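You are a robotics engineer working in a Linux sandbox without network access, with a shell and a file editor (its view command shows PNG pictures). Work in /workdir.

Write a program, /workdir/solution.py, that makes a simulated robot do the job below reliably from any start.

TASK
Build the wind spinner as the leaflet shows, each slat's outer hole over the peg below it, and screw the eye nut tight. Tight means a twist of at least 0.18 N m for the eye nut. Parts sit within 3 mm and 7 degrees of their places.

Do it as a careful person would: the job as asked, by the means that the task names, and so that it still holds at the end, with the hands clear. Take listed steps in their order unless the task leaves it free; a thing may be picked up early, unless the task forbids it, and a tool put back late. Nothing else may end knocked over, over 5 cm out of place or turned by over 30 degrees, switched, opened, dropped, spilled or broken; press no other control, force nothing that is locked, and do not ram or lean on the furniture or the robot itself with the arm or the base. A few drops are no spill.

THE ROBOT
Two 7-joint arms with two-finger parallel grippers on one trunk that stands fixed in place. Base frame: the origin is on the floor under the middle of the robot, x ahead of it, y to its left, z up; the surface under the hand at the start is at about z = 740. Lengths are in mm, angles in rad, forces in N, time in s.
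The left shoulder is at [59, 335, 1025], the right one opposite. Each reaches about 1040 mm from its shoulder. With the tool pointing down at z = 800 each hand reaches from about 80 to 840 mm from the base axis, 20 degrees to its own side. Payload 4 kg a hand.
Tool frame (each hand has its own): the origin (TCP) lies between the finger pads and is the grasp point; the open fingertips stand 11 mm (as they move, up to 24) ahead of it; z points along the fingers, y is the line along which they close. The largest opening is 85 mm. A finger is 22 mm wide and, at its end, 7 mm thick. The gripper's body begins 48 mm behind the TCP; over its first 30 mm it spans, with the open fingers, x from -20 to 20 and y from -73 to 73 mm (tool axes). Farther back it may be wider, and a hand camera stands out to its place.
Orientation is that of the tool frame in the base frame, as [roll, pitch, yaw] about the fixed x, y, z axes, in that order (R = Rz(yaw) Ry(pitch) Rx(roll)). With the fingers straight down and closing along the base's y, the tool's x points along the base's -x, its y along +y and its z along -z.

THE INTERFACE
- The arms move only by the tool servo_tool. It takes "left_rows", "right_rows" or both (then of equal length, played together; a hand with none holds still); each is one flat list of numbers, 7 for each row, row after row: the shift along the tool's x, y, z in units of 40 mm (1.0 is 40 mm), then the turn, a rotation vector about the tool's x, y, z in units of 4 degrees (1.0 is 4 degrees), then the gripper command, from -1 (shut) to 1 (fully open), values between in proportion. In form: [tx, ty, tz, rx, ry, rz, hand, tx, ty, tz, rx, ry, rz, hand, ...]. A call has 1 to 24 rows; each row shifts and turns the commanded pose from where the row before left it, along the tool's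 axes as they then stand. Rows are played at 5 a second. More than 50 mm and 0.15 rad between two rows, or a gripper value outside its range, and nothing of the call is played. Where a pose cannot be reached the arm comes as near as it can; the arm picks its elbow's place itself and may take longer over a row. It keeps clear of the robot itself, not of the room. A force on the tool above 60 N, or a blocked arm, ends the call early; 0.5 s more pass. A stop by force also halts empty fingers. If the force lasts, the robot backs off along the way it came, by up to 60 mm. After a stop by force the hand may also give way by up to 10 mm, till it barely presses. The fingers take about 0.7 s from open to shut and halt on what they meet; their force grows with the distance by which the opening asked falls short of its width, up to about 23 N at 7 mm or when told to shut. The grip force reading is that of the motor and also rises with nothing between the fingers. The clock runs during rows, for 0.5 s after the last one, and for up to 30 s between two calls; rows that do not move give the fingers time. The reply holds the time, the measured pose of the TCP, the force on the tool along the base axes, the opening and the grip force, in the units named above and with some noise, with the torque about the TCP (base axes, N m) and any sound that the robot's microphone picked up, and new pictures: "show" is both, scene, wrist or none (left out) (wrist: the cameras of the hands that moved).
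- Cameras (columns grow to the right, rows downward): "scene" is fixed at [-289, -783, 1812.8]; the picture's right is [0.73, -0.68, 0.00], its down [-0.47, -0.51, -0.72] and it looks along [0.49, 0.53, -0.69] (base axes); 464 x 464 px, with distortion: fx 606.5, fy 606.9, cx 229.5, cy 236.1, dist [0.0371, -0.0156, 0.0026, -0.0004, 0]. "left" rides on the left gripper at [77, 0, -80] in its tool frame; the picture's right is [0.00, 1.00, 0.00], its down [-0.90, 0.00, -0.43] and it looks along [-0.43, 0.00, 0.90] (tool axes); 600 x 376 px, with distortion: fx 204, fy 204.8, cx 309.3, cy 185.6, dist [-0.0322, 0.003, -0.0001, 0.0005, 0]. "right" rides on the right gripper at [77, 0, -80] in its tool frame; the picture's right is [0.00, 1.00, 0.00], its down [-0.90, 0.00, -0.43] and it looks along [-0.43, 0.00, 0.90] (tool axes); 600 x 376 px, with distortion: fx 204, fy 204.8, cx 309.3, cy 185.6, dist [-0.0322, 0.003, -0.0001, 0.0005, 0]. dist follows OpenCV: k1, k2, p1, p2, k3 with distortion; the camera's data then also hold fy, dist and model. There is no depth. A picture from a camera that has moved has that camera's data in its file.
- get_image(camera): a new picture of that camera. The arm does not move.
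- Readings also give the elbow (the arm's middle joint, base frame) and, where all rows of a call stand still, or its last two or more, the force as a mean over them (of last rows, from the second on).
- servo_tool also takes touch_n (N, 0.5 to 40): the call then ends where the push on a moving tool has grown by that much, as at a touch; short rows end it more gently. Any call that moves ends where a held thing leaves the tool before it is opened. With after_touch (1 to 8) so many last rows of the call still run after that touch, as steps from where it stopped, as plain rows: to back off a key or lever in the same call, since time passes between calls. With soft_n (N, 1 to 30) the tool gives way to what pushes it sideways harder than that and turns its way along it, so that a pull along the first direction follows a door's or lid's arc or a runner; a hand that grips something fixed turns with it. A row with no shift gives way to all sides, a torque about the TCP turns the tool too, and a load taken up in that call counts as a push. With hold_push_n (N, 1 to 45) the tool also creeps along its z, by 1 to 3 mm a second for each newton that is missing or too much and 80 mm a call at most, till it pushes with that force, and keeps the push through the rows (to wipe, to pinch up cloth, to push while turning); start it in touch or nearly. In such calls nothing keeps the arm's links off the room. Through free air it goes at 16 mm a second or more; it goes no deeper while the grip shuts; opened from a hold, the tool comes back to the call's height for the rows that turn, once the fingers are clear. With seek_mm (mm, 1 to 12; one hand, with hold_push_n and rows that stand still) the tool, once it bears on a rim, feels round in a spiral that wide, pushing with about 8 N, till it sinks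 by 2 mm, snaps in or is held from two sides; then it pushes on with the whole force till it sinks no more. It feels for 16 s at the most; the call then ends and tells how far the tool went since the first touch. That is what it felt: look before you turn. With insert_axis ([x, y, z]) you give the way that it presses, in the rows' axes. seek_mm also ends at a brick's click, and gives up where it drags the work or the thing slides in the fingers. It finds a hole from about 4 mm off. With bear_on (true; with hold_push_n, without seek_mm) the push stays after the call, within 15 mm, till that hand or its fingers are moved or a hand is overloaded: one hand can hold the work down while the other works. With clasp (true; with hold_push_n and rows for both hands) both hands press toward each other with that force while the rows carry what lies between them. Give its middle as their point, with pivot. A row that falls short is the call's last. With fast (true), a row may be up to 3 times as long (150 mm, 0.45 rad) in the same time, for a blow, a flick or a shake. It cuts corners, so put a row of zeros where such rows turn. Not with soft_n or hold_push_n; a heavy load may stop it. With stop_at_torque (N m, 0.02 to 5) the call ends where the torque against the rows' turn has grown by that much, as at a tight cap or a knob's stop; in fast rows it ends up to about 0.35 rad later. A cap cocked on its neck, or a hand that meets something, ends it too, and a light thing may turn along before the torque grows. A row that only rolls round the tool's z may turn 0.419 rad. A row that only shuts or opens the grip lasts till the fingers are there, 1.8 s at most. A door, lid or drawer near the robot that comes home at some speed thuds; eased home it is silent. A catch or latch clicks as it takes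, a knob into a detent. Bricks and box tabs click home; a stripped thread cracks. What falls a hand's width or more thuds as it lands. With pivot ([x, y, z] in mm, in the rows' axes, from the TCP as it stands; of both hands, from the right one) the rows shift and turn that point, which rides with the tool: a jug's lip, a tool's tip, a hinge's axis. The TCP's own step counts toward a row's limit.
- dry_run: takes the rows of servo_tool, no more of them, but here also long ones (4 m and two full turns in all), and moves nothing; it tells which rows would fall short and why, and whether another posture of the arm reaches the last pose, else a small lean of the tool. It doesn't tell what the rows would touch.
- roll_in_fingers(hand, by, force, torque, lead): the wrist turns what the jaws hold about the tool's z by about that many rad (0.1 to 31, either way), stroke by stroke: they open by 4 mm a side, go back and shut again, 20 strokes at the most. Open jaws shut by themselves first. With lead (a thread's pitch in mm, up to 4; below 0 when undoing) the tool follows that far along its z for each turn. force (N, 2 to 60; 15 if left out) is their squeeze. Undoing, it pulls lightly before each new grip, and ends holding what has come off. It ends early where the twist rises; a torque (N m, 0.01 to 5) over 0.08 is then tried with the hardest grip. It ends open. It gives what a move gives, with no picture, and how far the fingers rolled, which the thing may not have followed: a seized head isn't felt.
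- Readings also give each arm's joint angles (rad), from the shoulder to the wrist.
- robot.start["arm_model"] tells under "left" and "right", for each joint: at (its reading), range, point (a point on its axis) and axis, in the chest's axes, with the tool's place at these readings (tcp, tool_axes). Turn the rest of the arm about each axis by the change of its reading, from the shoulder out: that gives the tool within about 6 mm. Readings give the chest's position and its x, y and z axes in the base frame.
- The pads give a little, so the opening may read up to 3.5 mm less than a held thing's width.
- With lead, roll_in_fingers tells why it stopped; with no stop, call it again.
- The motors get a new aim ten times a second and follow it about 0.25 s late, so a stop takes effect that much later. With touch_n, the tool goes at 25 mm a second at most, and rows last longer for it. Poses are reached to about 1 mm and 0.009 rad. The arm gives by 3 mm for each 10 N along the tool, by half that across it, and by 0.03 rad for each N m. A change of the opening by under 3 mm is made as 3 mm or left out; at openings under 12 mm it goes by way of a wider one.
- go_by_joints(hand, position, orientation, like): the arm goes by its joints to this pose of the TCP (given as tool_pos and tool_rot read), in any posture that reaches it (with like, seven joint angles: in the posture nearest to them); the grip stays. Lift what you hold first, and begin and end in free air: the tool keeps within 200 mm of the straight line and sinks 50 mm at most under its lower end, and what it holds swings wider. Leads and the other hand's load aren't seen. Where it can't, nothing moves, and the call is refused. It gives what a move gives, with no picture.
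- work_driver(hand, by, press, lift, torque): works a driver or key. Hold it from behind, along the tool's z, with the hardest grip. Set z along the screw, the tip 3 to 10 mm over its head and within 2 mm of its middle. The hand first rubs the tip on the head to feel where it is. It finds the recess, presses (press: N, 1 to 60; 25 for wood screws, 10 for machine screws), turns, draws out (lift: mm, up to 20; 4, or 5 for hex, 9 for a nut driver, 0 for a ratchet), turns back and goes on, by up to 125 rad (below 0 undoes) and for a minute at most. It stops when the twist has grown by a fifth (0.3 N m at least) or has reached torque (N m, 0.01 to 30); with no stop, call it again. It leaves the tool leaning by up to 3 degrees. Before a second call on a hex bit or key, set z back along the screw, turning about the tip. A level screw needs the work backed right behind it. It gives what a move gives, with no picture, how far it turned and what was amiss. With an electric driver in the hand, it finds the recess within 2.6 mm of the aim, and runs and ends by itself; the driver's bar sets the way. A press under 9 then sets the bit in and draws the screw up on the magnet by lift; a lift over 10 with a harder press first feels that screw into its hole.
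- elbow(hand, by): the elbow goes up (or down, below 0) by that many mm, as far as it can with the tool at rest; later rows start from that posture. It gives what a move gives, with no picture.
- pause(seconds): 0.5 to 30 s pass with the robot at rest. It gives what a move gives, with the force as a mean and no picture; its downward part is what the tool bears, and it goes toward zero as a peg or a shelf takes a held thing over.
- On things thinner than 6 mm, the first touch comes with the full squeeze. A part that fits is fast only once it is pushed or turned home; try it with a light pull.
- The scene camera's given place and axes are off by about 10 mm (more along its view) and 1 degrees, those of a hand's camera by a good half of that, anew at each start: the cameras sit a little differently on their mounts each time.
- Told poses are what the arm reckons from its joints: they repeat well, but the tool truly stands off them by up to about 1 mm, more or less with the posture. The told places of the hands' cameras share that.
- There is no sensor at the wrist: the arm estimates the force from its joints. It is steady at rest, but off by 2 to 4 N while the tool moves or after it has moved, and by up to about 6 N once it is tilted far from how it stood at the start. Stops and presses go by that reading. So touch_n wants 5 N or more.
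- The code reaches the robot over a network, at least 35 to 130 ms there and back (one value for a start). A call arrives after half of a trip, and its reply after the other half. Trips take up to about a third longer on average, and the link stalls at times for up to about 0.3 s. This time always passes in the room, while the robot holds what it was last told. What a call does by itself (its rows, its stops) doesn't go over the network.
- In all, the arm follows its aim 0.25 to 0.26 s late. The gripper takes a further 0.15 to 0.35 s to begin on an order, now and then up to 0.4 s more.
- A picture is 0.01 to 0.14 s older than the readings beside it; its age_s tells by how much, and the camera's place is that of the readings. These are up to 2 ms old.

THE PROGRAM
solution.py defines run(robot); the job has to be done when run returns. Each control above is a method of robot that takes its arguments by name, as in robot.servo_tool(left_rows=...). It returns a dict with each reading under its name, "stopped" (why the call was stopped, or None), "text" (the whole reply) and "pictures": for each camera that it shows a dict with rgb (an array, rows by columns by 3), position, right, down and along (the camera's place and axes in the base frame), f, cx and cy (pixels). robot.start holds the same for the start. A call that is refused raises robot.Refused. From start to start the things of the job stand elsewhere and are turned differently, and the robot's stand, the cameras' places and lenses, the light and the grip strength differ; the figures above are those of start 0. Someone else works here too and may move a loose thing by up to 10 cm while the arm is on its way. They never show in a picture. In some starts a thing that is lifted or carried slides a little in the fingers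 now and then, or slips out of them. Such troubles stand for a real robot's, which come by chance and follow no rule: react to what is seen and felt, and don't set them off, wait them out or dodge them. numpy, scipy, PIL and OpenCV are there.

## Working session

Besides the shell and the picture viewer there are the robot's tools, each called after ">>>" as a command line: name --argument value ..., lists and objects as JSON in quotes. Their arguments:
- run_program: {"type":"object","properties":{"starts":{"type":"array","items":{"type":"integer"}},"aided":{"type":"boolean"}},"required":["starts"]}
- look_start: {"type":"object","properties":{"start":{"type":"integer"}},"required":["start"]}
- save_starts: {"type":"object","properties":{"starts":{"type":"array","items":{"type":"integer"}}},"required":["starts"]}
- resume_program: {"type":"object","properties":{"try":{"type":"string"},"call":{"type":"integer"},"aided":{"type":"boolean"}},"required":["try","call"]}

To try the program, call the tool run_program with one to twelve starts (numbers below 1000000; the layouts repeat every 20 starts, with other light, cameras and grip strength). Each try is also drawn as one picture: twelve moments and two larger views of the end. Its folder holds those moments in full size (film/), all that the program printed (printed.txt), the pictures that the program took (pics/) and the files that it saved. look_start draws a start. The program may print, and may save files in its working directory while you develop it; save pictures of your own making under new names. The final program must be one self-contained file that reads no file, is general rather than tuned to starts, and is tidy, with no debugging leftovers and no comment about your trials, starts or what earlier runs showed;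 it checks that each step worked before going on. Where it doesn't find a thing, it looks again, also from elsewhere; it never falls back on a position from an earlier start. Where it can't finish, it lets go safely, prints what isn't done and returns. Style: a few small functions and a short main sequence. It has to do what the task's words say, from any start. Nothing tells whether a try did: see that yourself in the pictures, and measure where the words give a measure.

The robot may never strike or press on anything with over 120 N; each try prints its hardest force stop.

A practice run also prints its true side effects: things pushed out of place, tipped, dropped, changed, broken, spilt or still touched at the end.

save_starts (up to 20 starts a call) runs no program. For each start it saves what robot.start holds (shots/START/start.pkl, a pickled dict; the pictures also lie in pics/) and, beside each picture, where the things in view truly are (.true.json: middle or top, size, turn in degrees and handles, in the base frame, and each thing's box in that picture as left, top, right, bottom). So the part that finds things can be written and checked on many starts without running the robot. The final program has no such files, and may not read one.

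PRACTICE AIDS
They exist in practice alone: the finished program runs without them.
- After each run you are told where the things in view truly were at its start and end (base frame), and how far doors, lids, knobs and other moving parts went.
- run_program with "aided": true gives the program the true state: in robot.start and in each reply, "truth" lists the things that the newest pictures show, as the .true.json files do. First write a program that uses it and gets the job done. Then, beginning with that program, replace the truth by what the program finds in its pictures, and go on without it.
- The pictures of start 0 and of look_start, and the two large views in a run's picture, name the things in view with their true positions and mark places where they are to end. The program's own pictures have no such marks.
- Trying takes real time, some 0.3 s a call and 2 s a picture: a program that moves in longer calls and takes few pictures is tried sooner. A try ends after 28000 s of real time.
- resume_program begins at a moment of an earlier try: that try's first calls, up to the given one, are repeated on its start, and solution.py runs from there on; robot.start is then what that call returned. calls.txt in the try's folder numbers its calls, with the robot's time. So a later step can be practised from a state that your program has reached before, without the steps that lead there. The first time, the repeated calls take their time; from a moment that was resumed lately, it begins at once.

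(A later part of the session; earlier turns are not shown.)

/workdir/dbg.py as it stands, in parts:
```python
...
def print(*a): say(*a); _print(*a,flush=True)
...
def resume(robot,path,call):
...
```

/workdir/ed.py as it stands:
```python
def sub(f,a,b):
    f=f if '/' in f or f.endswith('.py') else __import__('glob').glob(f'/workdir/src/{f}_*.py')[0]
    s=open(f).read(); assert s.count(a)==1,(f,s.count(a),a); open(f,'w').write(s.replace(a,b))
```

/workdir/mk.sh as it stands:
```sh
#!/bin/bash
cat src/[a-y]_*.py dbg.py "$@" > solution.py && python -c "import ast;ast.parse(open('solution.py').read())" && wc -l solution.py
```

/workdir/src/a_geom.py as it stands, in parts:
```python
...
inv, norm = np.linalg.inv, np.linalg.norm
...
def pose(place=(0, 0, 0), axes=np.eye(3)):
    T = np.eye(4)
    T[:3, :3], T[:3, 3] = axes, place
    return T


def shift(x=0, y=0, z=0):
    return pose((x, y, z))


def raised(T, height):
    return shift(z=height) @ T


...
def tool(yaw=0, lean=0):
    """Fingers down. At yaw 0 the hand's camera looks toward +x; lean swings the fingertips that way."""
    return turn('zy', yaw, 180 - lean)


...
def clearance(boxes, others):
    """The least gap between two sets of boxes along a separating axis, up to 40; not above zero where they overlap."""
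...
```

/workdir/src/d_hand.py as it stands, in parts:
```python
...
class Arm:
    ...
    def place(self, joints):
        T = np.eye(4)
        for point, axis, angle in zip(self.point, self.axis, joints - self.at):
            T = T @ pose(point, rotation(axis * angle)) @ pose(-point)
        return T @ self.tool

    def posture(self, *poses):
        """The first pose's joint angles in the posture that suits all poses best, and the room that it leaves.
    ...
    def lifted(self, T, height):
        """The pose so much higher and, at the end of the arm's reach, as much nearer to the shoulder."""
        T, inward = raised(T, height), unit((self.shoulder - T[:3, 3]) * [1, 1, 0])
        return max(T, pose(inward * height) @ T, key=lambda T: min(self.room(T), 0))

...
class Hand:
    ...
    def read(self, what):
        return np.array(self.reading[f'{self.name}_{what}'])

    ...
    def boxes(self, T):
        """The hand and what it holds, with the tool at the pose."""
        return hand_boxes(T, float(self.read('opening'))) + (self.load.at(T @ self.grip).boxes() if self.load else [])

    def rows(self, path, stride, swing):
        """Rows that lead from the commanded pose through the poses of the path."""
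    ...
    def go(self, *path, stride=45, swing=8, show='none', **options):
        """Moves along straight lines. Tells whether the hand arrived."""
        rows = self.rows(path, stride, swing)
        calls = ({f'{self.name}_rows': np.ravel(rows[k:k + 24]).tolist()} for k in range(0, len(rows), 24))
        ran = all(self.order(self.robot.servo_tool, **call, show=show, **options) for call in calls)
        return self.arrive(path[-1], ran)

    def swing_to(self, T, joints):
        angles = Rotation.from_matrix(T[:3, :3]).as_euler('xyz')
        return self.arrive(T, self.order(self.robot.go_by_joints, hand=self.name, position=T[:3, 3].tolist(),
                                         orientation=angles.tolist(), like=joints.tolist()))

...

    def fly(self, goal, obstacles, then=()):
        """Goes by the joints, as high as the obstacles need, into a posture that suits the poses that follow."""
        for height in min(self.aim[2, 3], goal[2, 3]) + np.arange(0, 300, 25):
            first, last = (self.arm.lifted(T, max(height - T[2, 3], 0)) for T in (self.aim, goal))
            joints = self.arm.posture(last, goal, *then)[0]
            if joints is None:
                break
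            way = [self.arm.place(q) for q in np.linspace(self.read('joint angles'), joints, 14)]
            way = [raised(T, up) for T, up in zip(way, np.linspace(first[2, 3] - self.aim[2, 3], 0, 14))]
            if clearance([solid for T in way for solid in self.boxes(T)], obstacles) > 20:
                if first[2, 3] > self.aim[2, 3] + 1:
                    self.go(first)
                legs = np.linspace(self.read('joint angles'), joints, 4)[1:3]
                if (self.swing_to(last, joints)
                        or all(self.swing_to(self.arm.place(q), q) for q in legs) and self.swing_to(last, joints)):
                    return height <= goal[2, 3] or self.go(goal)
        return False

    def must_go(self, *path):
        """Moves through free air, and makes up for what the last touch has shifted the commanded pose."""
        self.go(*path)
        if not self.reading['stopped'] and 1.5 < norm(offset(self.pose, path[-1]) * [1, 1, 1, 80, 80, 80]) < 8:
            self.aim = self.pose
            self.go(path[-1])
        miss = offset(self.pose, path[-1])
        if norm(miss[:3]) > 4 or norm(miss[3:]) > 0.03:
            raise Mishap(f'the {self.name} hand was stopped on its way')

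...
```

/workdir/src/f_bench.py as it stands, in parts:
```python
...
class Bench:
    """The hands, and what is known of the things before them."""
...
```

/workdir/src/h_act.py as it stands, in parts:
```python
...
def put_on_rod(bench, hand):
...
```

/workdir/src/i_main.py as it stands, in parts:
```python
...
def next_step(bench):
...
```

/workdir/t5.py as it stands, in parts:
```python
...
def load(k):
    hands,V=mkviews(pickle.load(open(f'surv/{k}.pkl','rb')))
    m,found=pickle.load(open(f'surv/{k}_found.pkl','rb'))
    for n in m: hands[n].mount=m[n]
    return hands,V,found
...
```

```bash
cd /workdir && grep -v 'not arrived' runs/044_start232/trace.txt | awk '$1>=224 && $1<=240' | cut -c1-230; for r in 044_start288 038_start85 038_start86 034_start72; do echo == $r; for n in $(grep REFUSED runs/$r/say.txt | sed 's/^\[//; s/ .*//'); do grep -v 'not arrived' runs/$r/trace.txt | awk -v n=$n '$1>=n-1 && $1<=n+3' | sed 's/F\[.*q\[/q[/' | cut -c1-200; echo; done; done
```

```text
224 876.2 servo l n4  p[363.2  65.9 990.1] r[-179.8   -0.9  -90.3] F[-1.6  0.5 -0.1] M[ 0.08 -0.17  0.22] op85.2 gf0.0 q[ 0.66  0.27 -0.06  1.73  0.01  1.13  0.86] 
225 887.0 go_by l n0  p[ 379.9  519.8 1060.4] r[-179.8   -0.2  -60. ] F[-1.   0.   1.3] M[ 0.15 -0.15 -0.05] op85.2 gf0.1 q[-0.5   0.15  0.05  1.64 -0.01  1.34  1.6 ] 
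226 896.6 go_by r n0  p[362.6   7.7 990. ] r[180.   35.1 -90.5] F[ 1.8  1.3 -1.2] M[-0.07  0.09  0.03] op85.2 gf0.0 q[ 0.44  0.22 -0.05  2.01 -0.8   0.76 -1.52] 
227 898.0 servo r n4  p[363.3   8.2 839. ] r[179.9  35.  -90.4] F[ 2.4  1.5 -1.7] M[0.03 0.3  0.08] op85.2 gf0.0 q[ 0.19  0.6  -0.41  2.18 -1.3   0.31 -0.83] 
228 898.7 servo r n1  p[363.6   8.  839.5] r[-180.    35.   -90.5] F[ 2.4  1.3 -1.2] M[0.05 0.33 0.06] op85.2 gf0.1 q[ 0.18  0.6  -0.41  2.18 -1.3   0.31 -0.83] 
229 900.2 servo r n1  p[363.6   8.  839.5] r[-180.    35.   -90.5] F[ 2.5  1.3 -1.3] M[0.06 0.35 0.08] op44.3 gf0.1 q[ 0.18  0.6  -0.41  2.18 -1.3   0.31 -0.83] 
230 901.5 servo r n1  p[363.   30.4 806.4] r[-180.    35.   -90.5] F[ 0.7  1.1 -0.7] M[-0.09  0.07  0.04] op44.3 gf0.1 q[ 0.15  0.74 -0.55  2.16 -1.63  0.16 -0.49] 
231 903.4 servo r n7 {'touch_n': 9} p[363.5  47.7 781.4] r[-180.    35.   -90.5] F[ 2.   1.3 -0.5] M[-0.16  0.31  0.07] op44.3 gf0.0 q[ 0.29  0.78 -0.41  2.14 -1.88  0.24 -0.27] 
232 905.0 servo r n1  p[363.5  47.5 781.8] r[-180.    35.   -90.5] F[ 2.3  1.  -0.1] M[-0.14  0.34  0.06] op27.9 gf26.4 q[ 0.29  0.78 -0.41  2.14 -1.88  0.24 -0.27] 
233 907.2 servo r n1 {'touch_n': 15} p[363.3  47.8 813.1] r[-180.    35.   -90.5] F[ 1.   1.9 -1.9] M[0.12 0.12 0.02] op0.0 gf20.1 q[ 0.01  0.85 -0.84  2.12 -1.71 -0.09 -0.39] stopped in row 1 (right hand): the held thing left the
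234 908.2 servo l n2  p[ 379.8  519.5 1129.8] r[-179.7   -0.2  -60. ] F[-1.8  0.9 -0.5] M[ 0.   -0.15  0.06] op85.2 gf0.0 q[-0.5   0.13  0.05  1.45 -0.01  1.56  1.6 ] 
235 909.2 servo r n2  p[362.8   7.5 870.4] r[-179.9   34.9  -90.5] F[ 1.3  2.3 -2.1] M[-0.07  0.18 -0.05] op0.0 gf20.3 q[-0.3   0.9  -1.25  2.15 -2.   -0.39 -0.07] 
236 910.4 servo r n3  p[363.4   7.6 996.1] r[-179.9   34.9  -90.5] F[ 0.8  0.8 -1.1] M[-0.04  0.04 -0.03] op0.0 gf19.7 q[-0.45  0.86 -1.66  1.97 -2.33 -0.77  0.11] 
237 917.8 go_by r n0  p[ 380.1 -519.9 1060.3] r[179.9   0.   59.9] F[1.8 0.7 0. ] M[-0.15  0.3  -0.07] op0.0 gf19.6 q[-0.59  0.16 -0.06  1.64  0.01  1.34  1.57] 
238 921.9 go_by l n0  p[ 330.2  250.  1000.3] r[ 179.8  -24.9 -179.9] F[-1.   0.3  0.4] M[ 0.07 -0.18  0.32] op85.2 gf0.1 q[-0.59  0.63 -1.26  1.71  0.32  1.59  2.37] 
239 922.6 servo l n1  p[ 329.9  250.1 1000.1] r[ 179.8  -24.9 -179.8] F[-1.4  0.3  0.4] M[ 0.09 -0.21  0.29] op85.2 gf0.0 q[-0.59  0.63 -1.26  1.71  0.32  1.59  2.37] 
240 924.4 go_by l n0  p[ 400.6  200.  1060. ] r[-160.3   -5.  -170.2] F[-2.3  1.2  0.3] M[-0.04 -0.16  0.39] op85.2 gf0.1 q[-0.96  0.52 -1.55  1.73  0.22  1.23  2.36] 
== 044_start288
96 250.0 servo r n2  p[ 493.4 -152.2 1061.8] r[180.   34.8  93.2] q[ 0.68  0.61 -0.04  1.13  0.5   1.77  0.93] 
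98 253.1 go_by r n0  p[ 432.4  -88.6 1020.6] r[176.3  16.3  46.8] q[ 0.64  0.55 -0.02  1.24  0.12  1.62  0.16] 
99 256.0 go_by r n0  p[ 380.8   -9.5 1021.9] r[-173.7   16.4   -1.9] q[ 0.61  0.47 -0.    1.36 -0.26  1.48 -0.61] 
100 259.0 go_by r n0  p[ 357.5   65.8 1061.2] r[179.8  35.2 -57.1] q[ 0.56  0.41 -0.    1.48 -0.64  1.33 -1.37] 

297 709.9 servo r n3  p[ 266.6 -149.4 1087.2] r[179.9  24.9  90.1] q[ 0.93  0.16 -0.07  1.64  0.25  1.71  0.56] 
299 713.7 go_by r n0  p[ 261.3  -54.  1036.8] r[173.1  12.1  20.4] q[ 1.2   0.28  0.36  1.6  -0.09  1.52 -0.45] 
300 717.4 go_by r n0  p[ 292.2   50.8 1023. ] r[179.8   7.1 -49. ] q[ 1.5   0.39  0.81  1.56 -0.42  1.33 -1.47] 
301 721.0 go_by r n0  p[ 338.1  138.4 1087.2] r[-179.9   24.9 -116.4] q[ 1.88  0.48  1.35  1.55 -0.73  1.14 -2.48] 

350 831.7 servo l n3  p[ 469.4   53.  1065. ] r[ 166.1   -2.7 -157.6] q[ 0.63  0.64 -0.04  0.93  0.1   1.81  2.11] 
352 834.1 go_by l n0  p[488.   -0.1 983.8] r[-174.   -12.1 -145. ] q[ 0.27  0.64 -0.47  1.26  0.04  1.26  1.86] 
353 836.4 go_by l n0  p[477.5 -56.2 994.9] r[-156.4  -27.9 -131.5] q[-0.09  0.63 -0.88  1.61 -0.04  0.71  1.62] 
354 838.8 go_by l n0  p[ 473.2  -73.5 1064.9] r[-141.8  -47.4 -119.9] q[-0.41  0.65 -1.28  1.92 -0.03  0.15  1.31] 

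368 861.2 servo r n1  p[ 464.4 -125.7 1065.3] r[-133.7  -37.2   11.3] q[-0.24  0.2  -0.13  2.07 -1.19  1.04  1.34] 
370 865.6 go_by r n0  p[ 455.1 -131.1 1039.1] r[-138.4   10.5  -17.4] q[ 0.1   0.26  0.17  1.87 -0.88  1.16  0.11] 
371 869.4 go_by r n0  p[ 456.4 -157.6 1026.7] r[-171.8   21.9  -66.6] q[ 0.46  0.28  0.45  1.7  -0.56  1.24 -1.02] stopped (right hand): the held thing left the tool; the commanded pose is now the mea
372 870.4 servo l n2  p[ 379.3  519.2 1130.1] r[-179.8   -0.3  -60.1] q[-0.56  0.13 -0.02  1.44 -0.    1.56  1.59] 

== 038_start85
93 223.0 servo r n3  p[ 605.6 -387.1 1085.3] r[-179.9   35.   -90.1] q[-0.41  0.72  0.01  0.85 -0.58  1.8  -1.23] 
95 226.4 go_by r n0  p[ 593.3 -268.6 1039.4] r[-173.9   13.5  -17.5] q[ 0.01  0.72  0.    0.86 -0.18  1.75 -0.35] 
96 229.7 go_by r n0  p[ 582.6 -159.3 1039.4] r[173.3  13.4  54. ] q[ 0.42  0.72 -0.03  0.87  0.24  1.71  0.53] 
97 233.0 go_by r n0  p[ 561.   -25.2 1085.3] r[-179.7   35.5  129.2] q[ 0.84  0.72 -0.03  0.87  0.63  1.67  1.42] 

161 355.1 servo r n3  p[ 545.5 -406.  1083.6] r[-179.9   35.   -90.1] q[-0.48  0.59  0.01  1.09 -0.55  1.74 -1.1 ] 
163 358.5 go_by r n0  p[ 547.1 -292.6 1036.9] r[-173.2   11.4  -12.8] q[-0.03  0.57 -0.01  1.13 -0.15  1.61 -0.21] 
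164 361.9 go_by r n0  p[ 554.2 -177.1 1037.2] r[172.2  11.2  65.7] q[ 0.43  0.55 -0.01  1.17  0.24  1.49  0.69] 
165 365.2 go_by r n0  p[ 539.4  -13.5 1084.9] r[180.   34.7 149.4] q[ 0.88  0.53 -0.02  1.2   0.62  1.36  1.59] 

216 460.9 servo r n3  p[ 425.4 -396.1 1112.1] r[-180.    34.7  -89.9] q[-0.56  0.31  0.04  1.45 -0.51  1.74 -0.96] 
218 464.8 go_by r n0  p[ 457.5 -319.7 1063. ] r[-169.8    4.    -1.8] q[-0.11  0.27 -0.    1.5  -0.17  1.45  0.1 ] 
219 468.6 go_by r n0  p[ 500.1 -205.1 1065. ] r[167.5   4.1  90.6] q[ 0.35  0.23 -0.03  1.57  0.16  1.18  1.16] 
220 472.5 go_by r n0  p[ 486.9  -14.6 1111.8] r[ 179.8   35.  -170.2] q[ 0.77  0.18 -0.09  1.63  0.5   0.9   2.24] 

245 518.4 servo l n2  p[ 366.3  231.3 1061.6] r[180.   25.2  90. ] q[-0.07  0.02  0.04  1.88 -0.45  1.31 -1.32] 
247 522.0 go_by l n0  p[ 404.1  194.4 1046.3] r[173.3   5.2   8.4] q[ 0.24  0.18 -0.02  1.67 -0.14  1.33 -0.37] 
248 525.5 go_by l n0  p[ 451.   111.  1046.1] r[-173.5    5.4  -71.3] q[ 0.6   0.34 -0.01  1.45  0.15  1.36  0.6 ] 
249 529.1 go_by l n0  p[ 468.9  -26.5 1061.4] r[ 179.9   25.4 -150.2] q[ 0.94  0.51 -0.03  1.23  0.47  1.39  1.57] 

== 038_start86
94 228.1 servo r n2  p[ 606.2 -385.1 1060. ] r[179.9  35.1 -90. ] q[-0.4   0.73  0.02  0.92 -0.57  1.74 -1.18] 
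96 231.9 go_by r n0  p[ 553.9 -251.1 1026. ] r[-171.3    4.8   -6.9] q[ 0.05  0.51 -0.    1.25 -0.17  1.44 -0.15] 
97 235.6 go_by r n0  p[ 492.8 -155.6 1031.7] r[166.5   5.3  84.6] q[ 0.48  0.29 -0.05  1.59  0.25  1.13  0.87] 
98 239.4 go_by r n0  p[ 410.2  -46.1 1060.4] r[-179.7   34.8 -172.7] q[ 0.92  0.07 -0.07  1.92  0.64  0.83  1.92] 

291 755.6 servo l n1  p[ 466.5  127.8 1039.9] r[-120.2   11.9 -171.4] q[-0.22  0.31 -0.06  2.09 -1.26  1.12 -2.16] 
293 761.2 go_by l n0  p[ 457.9  121.4 1021.8] r[163.1  43.   60.8] q[-0.07  0.39 -0.06  1.78 -0.83  1.23 -0.76] 
294 766.2 go_by l n0  p[ 490.2  155.8 1009.2] r[156.5  -6.9 -36.1] q[ 0.09  0.46 -0.03  1.48 -0.41  1.33  0.66] 
295 771.0 go_by l n0  p[ 566.4  198.3 1040.2] r[ 179.5    0.7 -134. ] q[ 0.24  0.53 -0.04  1.17  0.04  1.45  2.06] 

313 800.2 servo l n2  p[ 485.7  139.  1061.4] r[-179.9   25.3  -89.9] q[ 0.64  0.56 -0.02  1.14  0.36  1.71  0.92] 
315 803.6 go_by l n0  p[ 488.    49.1 1037.7] r[-175.3    8.8  -37.5] q[0.64 0.62 0.02 1.03 0.07 1.64 0.04] 
316 806.9 go_by l n0  p[ 493.9  -43.5 1037.3] r[174.9   8.6  14.2] q[ 0.62  0.68  0.02  0.92 -0.18  1.57 -0.86] 
317 810.2 go_by l n0  p[ 503.6 -129.2 1060.6] r[-179.9   25.4   67.1] q[ 0.6   0.74  0.01  0.81 -0.45  1.51 -1.75] 

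343 851.6 servo l n2  p[ 374.   178.2 1060. ] r[-179.9   25.2  -91.5] q[ 0.7   0.29 -0.04  1.57  0.34  1.59  0.8 ] 
345 855.2 go_by l n0  p[ 403.9   79.7 1037.3] r[-174.3    6.6  -32.5] q[ 0.67  0.38 -0.02  1.42  0.09  1.47 -0.14] 
346 858.7 go_by l n0  p[ 448.2  -18.9 1038.1] r[173.9   6.8  26.8] q[ 0.64  0.48  0.    1.25 -0.16  1.36 -1.08] 
347 862.1 go_by l n0  p[ 505.  -106.1 1059.7] r[-179.6   25.1   87.5] q[ 0.6   0.59  0.02  1.1  -0.41  1.25 -2.02] 

== 034_start72
94 329.6 servo r n2  p[ 360.7    6.8 1061.5] r[179.9  34.5 -90.1] q[ 0.52  0.13  0.04  1.86 -0.66  0.96 -1.72] 
96 333.4 go_by r n0  p[ 370.    34.5 1032.4] r[-166.9    4.6   -2.6] q[ 0.72  0.34 -0.    1.51 -0.24  1.19 -0.7 ] 
97 337.1 go_by r n0  p[ 409.1   71.3 1027.1] r[170.8   4.8  75. ] q[ 0.94  0.57 -0.04  1.16  0.2   1.44  0.32] 
98 340.8 go_by r n0  p[ 435.4  134.4 1061. ] r[179.9  34.8 145.2] q[ 1.17  0.78 -0.02  0.82  0.61  1.67  1.37] 

182 558.5 servo r n3  p[ 354.2  -65.3 1087.1] r[179.9  34.6 -86.8] q[ 0.33  0.05  0.04  1.86 -0.65  1.17 -1.55] 
184 562.3 go_by r n0  p[ 377.   -33.4 1054.5] r[-167.8    3.4    2.2] q[ 0.6   0.25  0.    1.56 -0.22  1.27 -0.51] 
185 566.1 go_by r n0  p[ 417.6   38.  1052.3] r[168.9   3.5  85.5] q[ 0.9   0.45 -0.03  1.28  0.21  1.37  0.54] 
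186 569.9 go_by r n0  p[ 427.2  160.6 1085.7] r[-180.   35.  165.] q[ 1.21  0.66 -0.02  0.97  0.62  1.48  1.6 ] 

330 861.0 servo l n2  p[ 451.3 -126.1 1062.3] r[ 180.    24.3 -135.4] q[ 1.05  0.83 -0.04  0.62  0.45  1.79  1.36] 
332 864.4 go_by l n0  p[ 503.4  -25.  1042.2] r[-175.8   10.   -70.5] q[ 0.75  0.76 -0.    0.76  0.15  1.74  0.5 ] 
333 867.6 go_by l n0  p[ 531.8   65.9 1041.5] r[175.8   9.6  -4.6] q[ 0.44  0.68  0.01  0.91 -0.13  1.68 -0.36] 
334 870.9 go_by l n0  p[ 554.1  149.7 1061.6] r[179.9  24.6  64.2] q[ 0.12  0.61  0.01  1.05 -0.41  1.63 -1.22] 

541 1304.6 servo l n1  p[ 464.9  -76.3 1038.8] r[-127.5   25.  -179.4] q[ 0.37  0.32 -0.11  2.   -1.56  0.59 -2.1 ] 
543 1313.3 go_by l n0  p[ 424.3  -29.7 1043.2] r[145.6  34.3  45.8] q[ 0.31  0.26 -0.07  1.92 -1.04  0.82 -0.69] 
544 1318.9 go_by l n0  p[ 402.6   86.5 1025. ] r[159.9 -18.3 -41.7] q[ 0.21  0.19 -0.09  1.84 -0.51  1.04  0.73] 
545 1323.8 go_by l n0  p[ 402.5  262.  1039.8] r[ 179.7   -0.3 -135.3] q[ 0.16  0.12 -0.04  1.75  0.    1.28  2.17] 
```

```bash
cd /workdir && cp -r src my/src_bak5 && cat > x_e1.py <<'E'
def _run(robot):
    robot.start={**pickle.load(open('/workdir/runs/044_start232/start.pkl','rb')),**robot.start}
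    b=Bench(robot); h=b.hands[1]; h.gap=0
    q0=h.read('joint angles'); print('q0',q0,h.pose[:3,3])
    def tryit(T,q,tag):
        a=Rotation.from_matrix(T[:3,:3]).as_euler('xyz').tolist()
        kw={} if q is None else dict(like=list(map(float,q)))
        try:
            h.reading=robot.go_by_joints(hand='right',position=T[:3,3].tolist(),orientation=a,**kw); h.aim=h.pose
            print(tag,'OK',h.read('joint angles'),h.pose[:3,3]); return True
        except robot.Refused as e: print(tag,'refused',e); return False
    rest=shift(380,-520,1060)@tool(-120); qr=h.arm.posture(rest)[0]; print('qr',qr)
    print(robot.dry_run(right_rows=np.ravel(h.rows([rest],150,30)).tolist())['text'])
    tryit(rest,qr,'rest'); 
    for f in (0.66,0.5,0.33,0.2,0.1,0.05):
        q=q0+(qr-q0)*f
        if tryit(h.arm.place(q),q,f'leg {f} {q}'): break
    else:
        tryit(raised(h.pose,10),q0,'up10')
    q0=h.read('joint angles')
    if not tryit(rest,qr,'rest again'):
        if not tryit(rest,None,'rest no like'):
            print('servo',h.go(raised(rest,100)),h.read('joint angles'),h.pose[:3,3])
            tryit(rest,qr,'rest after servo')
E
./mk.sh x_e1.py
```

```text
1746 solution.py
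```

>>> resume_program --try "044_start232" --call 279

```text
start 232: the program ran to its end; ended at 1048 s after 1 calls; force stops 0; side effects: spinner slat0 is still touched; picture: runs/045_start232/film.png
truly, at the start (base frame, mm): spinner rod middle [485.0, 169.0, 845.0], turned 145.0 degrees; blue slat middle [603.0, 441.0, 761.0], turned -100.0 degrees; green slat middle [357.0, -267.0, 765.0], turned -86.0 degrees; yellow slat middle [383.0, 269.0, 765.0], turned 10.0 degrees; orange slat middle [539.0, -246.0, 765.0], turned -90.0 degrees; red slat middle [489.0, 328.0, 765.0], turned -91.0 degrees; red slat middle [431.0, -262.0, 765.0], turned -92.0 degrees; orange slat middle [533.0, 408.0, 765.0], turned 92.0 degrees; yellow slat middle [618.0, -301.0, 765.0], turned -87.0 degrees; green slat middle [631.0, 271.0, 765.0], turned -1.0 degrees; blue slat middle [480.0, -216.0, 765.0], turned -90.0 degrees; pine bead middle [603.0, 223.0, 764.0], turned -90.0 degrees; eye nut middle [433.0, -39.0, 764.0], turned 157.0 degrees; grey work board middle [481.0, 24.0, 747.0], turned -90.0 degrees; wind spinner leaflet middle [748.0, 20.0, 873.0], turned -90.0 degrees
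truly, at the end (base frame, mm): spinner rod middle [485.0, 169.0, 845.0], turned 145.0 degrees; blue slat middle [520.0, 292.0, 1276.0], turned -57.0 degrees; green slat middle [357.0, -267.0, 765.0], turned -86.0 degrees; yellow slat middle [383.0, 269.0, 765.0], turned 10.0 degrees; orange slat middle [539.0, -246.0, 765.0], turned -90.0 degrees; red slat middle [489.0, 328.0, 765.0], turned -91.0 degrees; red slat middle [431.0, -262.0, 765.0], turned -92.0 degrees; orange slat middle [533.0, 408.0, 765.0], turned 92.0 degrees; yellow slat middle [618.0, -301.0, 765.0], turned -87.0 degrees; green slat middle [631.0, 271.0, 765.0], turned -1.0 degrees; blue slat middle [480.0, -216.0, 765.0], turned -90.0 degrees; pine bead middle [603.0, 223.0, 764.0], turned -90.0 degrees; eye nut middle [433.0, -39.0, 764.0], turned 157.0 degrees
q0 [ 0.1   0.67 -1.22  1.42 -1.52 -0.14  0.59] [ 514.8  269.8 1279.7]
qr [-0.54  0.16  0.    1.64  0.    1.34  1.58]
Traceback (most recent call last):
  File "solution.py", line 1720, in run
    try: _run(Counted(robot))
         ~~~~^^^^^^^^^^^^^^^^
  File "solution.py", line 1735, in _run
    print(robot.dry_run(right_rows=np.ravel(h.rows([rest],150,30)).tolist())['text'])
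          ~~~~~~~~~~~~~^^^^^^^^^^^^^^^^^^^^^^^^^^^^^^^^^^^^^^^^^^^^^^^^^^^^^
  File "solution.py", line 1658, in g
    for h in hs: TR.write(f"{NC[0]} {out['time']:.1f} {n[:5]} {h[0]} n{len(k.get(h+'_rows',[]))//7} {opts or ''} p{np.array(out[h+'_tool_pos'])} r{np.degrees(out[h+'_tool_rot']).round(1)} F{np.array(out[h+'_wrist_force'])} M{np.array(out[h+'_moment'])} op{out[h+'_opening']} gf{out[h+'_grip_force']} q{np.array(out[h+'_joint angles'])} {out['stopped'] or ''}\n"); TR.flush()
                                     ~~~^^^^^^^^
KeyError: 'time'
Traceback (most recent call last):
  File "solution.py", line 1720, in run
    try: _run(Counted(robot))
         ~~~~^^^^^^^^^^^^^^^^
  File "solution.py", line 1735, in _run
    print(robot.dry_run(right_rows=np.ravel(h.rows([rest],150,30)).tolist())['text'])
          ~~~~~~~~~~~~~^^^^^^^^^^^^^^^^^^^^^^^^^^^^^^^^^^^^^^^^^^^^^^^^^^^^^
  File "solution.py", line 1658, in g
    for h in hs: TR.write(f"{NC[0]} {out['time']:.1f} {n[:5]} {h[0]} n{len(k.get(h+'_rows',[]))//7} {opts or ''} p{np.array(out[h+'_tool_pos'])} r{np.degrees(out[h+'_tool_rot']).round(1)} F{np.array(out[h+'_wrist_force'])} M{np.array(out[h+'_moment'])} op{out[h+'_opening']} gf{out[h+'_grip_force']} q{np.array(out[h+'_joint angles'])} {out['stopped'] or ''}\n"); TR.flush()
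                                     ~~~^^^^^^^^
KeyError: 'time'
```

```bash
cd /workdir && sed -i 's/robot.dry_run/robot.r.dry_run/' x_e1.py && ./mk.sh x_e1.py
```

```text
1746 solution.py
```

>>> resume_program --try "044_start232" --call 279

```text
start 232: the program ran to its end; ended at 1056 s after 10 calls; force stops 0; side effects: spinner slat0 is still touched; picture: runs/046_start232/film.png
truly, at the start (base frame, mm): spinner rod middle [485.0, 169.0, 845.0], turned 145.0 degrees; blue slat middle [603.0, 441.0, 761.0], turned -100.0 degrees; green slat middle [357.0, -267.0, 765.0], turned -86.0 degrees; yellow slat middle [383.0, 269.0, 765.0], turned 10.0 degrees; orange slat middle [539.0, -246.0, 765.0], turned -90.0 degrees; red slat middle [489.0, 328.0, 765.0], turned -91.0 degrees; red slat middle [431.0, -262.0, 765.0], turned -92.0 degrees; orange slat middle [533.0, 408.0, 765.0], turned 92.0 degrees; yellow slat middle [618.0, -301.0, 765.0], turned -87.0 degrees; green slat middle [631.0, 271.0, 765.0], turned -1.0 degrees; blue slat middle [480.0, -216.0, 765.0], turned -90.0 degrees; pine bead middle [603.0, 223.0, 764.0], turned -90.0 degrees; eye nut middle [433.0, -39.0, 764.0], turned 157.0 degrees; grey work board middle [481.0, 24.0, 747.0], turned -90.0 degrees; wind spinner leaflet middle [748.0, 20.0, 873.0], turned -90.0 degrees
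truly, at the end (base frame, mm): spinner rod middle [485.0, 169.0, 845.0], turned 145.0 degrees; blue slat middle [378.0, -523.0, 1037.0], turned 60.0 degrees; green slat middle [357.0, -267.0, 765.0], turned -86.0 degrees; yellow slat middle [383.0, 269.0, 765.0], turned 10.0 degrees; orange slat middle [539.0, -246.0, 765.0], turned -90.0 degrees; red slat middle [489.0, 328.0, 765.0], turned -91.0 degrees; red slat middle [431.0, -262.0, 765.0], turned -92.0 degrees; orange slat middle [533.0, 408.0, 765.0], turned 92.0 degrees; yellow slat middle [618.0, -301.0, 765.0], turned -87.0 degrees; green slat middle [631.0, 271.0, 765.0], turned -1.0 degrees; blue slat middle [480.0, -216.0, 765.0], turned -90.0 degrees; pine bead middle [603.0, 223.0, 764.0], turned -90.0 degrees; eye nut middle [433.0, -39.0, 764.0], turned 157.0 degrees
q0 [ 0.1   0.67 -1.22  1.42 -1.52 -0.14  0.59] [ 514.8  269.8 1279.7]
qr [-0.54  0.16  0.    1.64  0.    1.34  1.58]
every row is in reach
rest refused it found no way there; nothing moved
leg 0.66 [-0.32  0.33 -0.41  1.57 -0.52  0.84  1.24] refused it found no way there; nothing moved
leg 0.5 [-0.22  0.41 -0.61  1.53 -0.76  0.6   1.08] refused it found no way there; nothing moved
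leg 0.33 [-0.11  0.5  -0.81  1.49 -1.02  0.35  0.91] refused it found no way there; nothing moved
leg 0.2 [-0.03  0.57 -0.97  1.46 -1.21  0.16  0.79] OK [-0.04  0.58 -1.    1.46 -1.14  0.15  0.73] [ 582.1  186.8 1259.3]
rest again refused it found no way there; nothing moved
rest no like refused it found no way there; nothing moved
servo True [-0.81  0.15 -0.33  1.34  0.05  1.66  1.54] [ 377.1 -519.  1158.9]
rest after servo OK [-0.54  0.16 -0.01  1.64  0.    1.34  1.58] [ 380.2 -519.9 1059.6]
```

```bash
cd /workdir && cat > e2.py <<'E'
from ed import sub
s=open('src/d_hand.py').read()
old=s[s.index("    def fly(self"):s.index("    def must_go(")]
new='''    def route(self, goal, obstacles, then):
        """A way by the joints, as high as the obstacles need: its first and last pose, and the posture at its end."""
        for height in min(self.aim[2, 3], goal[2, 3]) + np.arange(0, 300, 25):
            first, last = (self.arm.lifted(T, max(height - T[2, 3], 0)) for T in (self.aim, goal))
            joints = self.arm.posture(last, goal, *then)[0]
            if joints is None:
                break
            way = [self.arm.place(q) for q in np.linspace(self.read('joint angles'), joints, 14)]
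            way = [raised(T, up) for T, up in zip(way, np.linspace(first[2, 3] - self.aim[2, 3], 0, 14))]
            if clearance([solid for T in way for solid in self.boxes(T)], obstacles) > 20:
                return first, last, joints

    def fly(self, goal, obstacles, then=()):
        """Goes to the pose in a posture that suits the poses that follow; bit by bit where the robot refuses."""
        for _ in range(8):
            route = self.route(goal, obstacles, then)
            if not route:
                break
            first, last, joints = route
            if first[2, 3] > self.aim[2, 3] + 1:
                self.go(first)
            if self.swing_to(last, joints):
                return last[2, 3] <= goal[2, 3] or self.go(goal)
            leg = np.linspace(self.read('joint angles'), joints, 13)[1:5]
            if not self.swing_to(self.arm.place(leg[-1]), leg[-1]):
                self.go(*map(self.arm.place, leg))
        return False

'''
sub('d',old,new)
E
python e2.py && cat > x_e1.py <<'E'
def _run(robot):
    b=resume(robot,'/workdir/runs/044_start232',266); h=b.hands[1]
    for g in b.hands: g.aim=g.pose
    part=min((p for p in b.loose if p.name=='blue'),key=lambda p:norm(p.T[:2,3]-(364,64))); b.loose.remove(part)
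    at=pose([363.1,48.4,782.],Rotation.from_euler('xyz',[179.8,35,-90.6],degrees=True).as_matrix())
    h.gap=0; h.load,h.grip,h.width=part,inv(at)@part.T,28
    put_on_rod(b,h)
    next_step(b)
E
./mk.sh x_e1.py
```

```text
1740 solution.py
```

>>> resume_program --try "044_start232" --call 279

```text
start 232: the program ran to its end; ended at 1126 s after 41 calls; force stops 0; side effects: none; picture: runs/047_start232/film.png
truly, at the start (base frame, mm): spinner rod middle [485.0, 169.0, 845.0], turned 145.0 degrees; blue slat middle [603.0, 441.0, 761.0], turned -100.0 degrees; green slat middle [357.0, -267.0, 765.0], turned -86.0 degrees; yellow slat middle [383.0, 269.0, 765.0], turned 10.0 degrees; orange slat middle [539.0, -246.0, 765.0], turned -90.0 degrees; red slat middle [489.0, 328.0, 765.0], turned -91.0 degrees; red slat middle [431.0, -262.0, 765.0], turned -92.0 degrees; orange slat middle [533.0, 408.0, 765.0], turned 92.0 degrees; yellow slat middle [618.0, -301.0, 765.0], turned -87.0 degrees; green slat middle [631.0, 271.0, 765.0], turned -1.0 degrees; blue slat middle [480.0, -216.0, 765.0], turned -90.0 degrees; pine bead middle [603.0, 223.0, 764.0], turned -90.0 degrees; eye nut middle [433.0, -39.0, 764.0], turned 157.0 degrees; grey work board middle [481.0, 24.0, 747.0], turned -90.0 degrees; wind spinner leaflet middle [748.0, 20.0, 873.0], turned -90.0 degrees
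truly, at the end (base frame, mm): spinner rod middle [485.0, 169.0, 845.0], turned 145.0 degrees; blue slat middle [485.0, 170.0, 787.0], turned 145.0 degrees; green slat middle [357.0, -267.0, 765.0], turned -86.0 degrees; yellow slat middle [383.0, 269.0, 765.0], turned 10.0 degrees; orange slat middle [539.0, -246.0, 765.0], turned -90.0 degrees; red slat middle [489.0, 328.0, 765.0], turned -91.0 degrees; red slat middle [431.0, -262.0, 765.0], turned -92.0 degrees; orange slat middle [533.0, 408.0, 765.0], turned 92.0 degrees; yellow slat middle [618.0, -301.0, 765.0], turned -87.0 degrees; green slat middle [364.0, 63.0, 765.0], turned 90.0 degrees; blue slat middle [480.0, -216.0, 765.0], turned -90.0 degrees; pine bead middle [603.0, 223.0, 764.0], turned -90.0 degrees; eye nut middle [433.0, -39.0, 764.0], turned 157.0 degrees; grey work board middle [481.0, 24.0, 747.0], turned -90.0 degrees; wind spinner leaflet middle [748.0, 20.0, 873.0], turned -90.0 degrees
```

```bash
cd /workdir && cut -c1-200 runs/047_start232/say.txt; grep -v 'not arrived' runs/047_start232/trace.txt | sed 's/F\[.*q\[/q[/' | cut -c1-200 | head -14
```

```text
[267 1048s r9] REFUSED go_by_joints it found no way there; nothing moved
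[268 1048s r9] REFUSED go_by_joints it found no way there; nothing moved
[270 1051s r13] REFUSED go_by_joints it found no way there; nothing moved
[274 1060s r23]    look 0 inhand [ 0.56  1.88  0.02 -0.85 -0.21 -0.48] ag 0.93
[276 1062s r27]    look 1 inhand [-0.38  0.18 -0.06  0.18 -0.02  0.11] ag 0.97
[276 1062s r27]    follow True rod moved [-0.21  1.11] rod-top [-0.84  0.42] turn 0.0
[278 1065s r33]    on rod; probe [ 0. -0.] r p[471.7 179.4 952.9] F[ 2.3 -0.2 -2.6] M[-0.43  0.05 -0.18] op27.9 gf26.9 
[281 1074s r57]    set down; calls 3 height 0.5 r p[471.9 179.6 804.6] F[ 2.  -1.9 -0.4] M[-0.52  0.15 -0.23] op27.9 gf27.2 
[285 1078s r62]    see blue [ 0.59  0.43 -0.1  -0.1  -0.24 -0.28] 1.0
[286 1080s r64] == step 1 green
[286 1080s r69]   pick green [632.5  271.6  754.25] h178.8 t0.0 left lean 0 w28 op44 r8.8
[296 1106s r90]   picked True hover fix [ 0.31 -0.51  0.02 -0.02 -0.08  0.06] l p[632.2 272.  990.2] F[-1.5  0.1 -1.1] M[ 0.18 -0.21  0.17] op27.9 gf26.6 
[297 1106s r91]    look 4 inhand [-0.77 -0.59  0.69  0.56  1.8  -0.28] ag 0.94
[297 1106s r91]   lay down
[307 1126s r119]   laid green [364.82  63.66 754.25] h-90.0 t0.0
269 1050.9 servo r n12  p[ 314.8  365.1 1242.1] r[-120.2  -57.1   36.6] q[ 0.46  0.63 -0.85  1.27 -0.78  0.49  0.83] 
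271 1053.2 go_by r n0  p[ 278.8  332.6 1102.9] r[179.4 -45.7 112. ] q[ 0.7   0.66 -0.58  1.13 -0.3   0.89  1.  ] 
272 1057.6 go_by r n0  p[ 422.   118.1 1086.4] r[179.8  34.8 144.6] q[ 1.18  0.72 -0.03  0.85  0.61  1.71  1.36] 
273 1058.9 servo r n4  p[485.2 195.6 985.9] r[179.9  34.9 144.6] q[ 1.15  1.09 -0.01  0.41  0.62  1.74  1.45] 
274 1059.7 servo r n1  p[484.8 195.9 985.9] r[179.8  34.8 144.6] q[ 1.15  1.09 -0.01  0.41  0.62  1.74  1.45] 
275 1061.0 servo r n3  p[432.2 122.6 985.5] r[179.6  35.  144.6] q[ 1.16  0.78 -0.04  1.06  0.62  1.48  1.22] 
276 1061.8 servo r n1  p[432.6 122.6 985.1] r[179.7  35.  144.6] q[ 1.16  0.78 -0.04  1.06  0.62  1.48  1.22] 
277 1062.9 servo r n2  p[471.8 178.7 966.1] r[179.2  34.7 144.7] q[ 1.15  0.99 -0.03  0.7   0.62  1.58  1.33] 
278 1064.8 servo r n7 {'touch_n': 10} p[471.7 179.4 952.9] r[179.2  34.7 144.8] q[ 1.15  0.99 -0.03  0.73  0.62  1.55  1.31] 
279 1070.9 servo r n4 {'touch_n': 12} p[471.4 179.2 814.3] r[179.3  34.7 144.8] q[ 1.15  1.13 -0.02  0.89  0.64  1.31  1.14] 
280 1072.8 servo r n7 {'touch_n': 12} p[471.7 179.4 804.5] r[179.2  34.9 144.7] q[ 1.15  1.14 -0.02  0.89  0.64  1.29  1.13] 
281 1073.6 servo r n1  p[471.9 179.6 804.6] r[179.4  34.8 144.7] q[ 1.15  1.15 -0.02  0.89  0.64  1.3   1.13] 
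282 1074.7 servo r n1  p[471.5 180.6 804.8] r[179.3  34.7 144.7] q[ 1.15  1.15 -0.02  0.89  0.64  1.3   1.13] 
283 1075.7 servo r n2  p[438.5 202.2 861.9] r[179.3  34.7 144.7] q[ 1.21  1.1  -0.03  0.8   0.62  1.45  1.16] 
```

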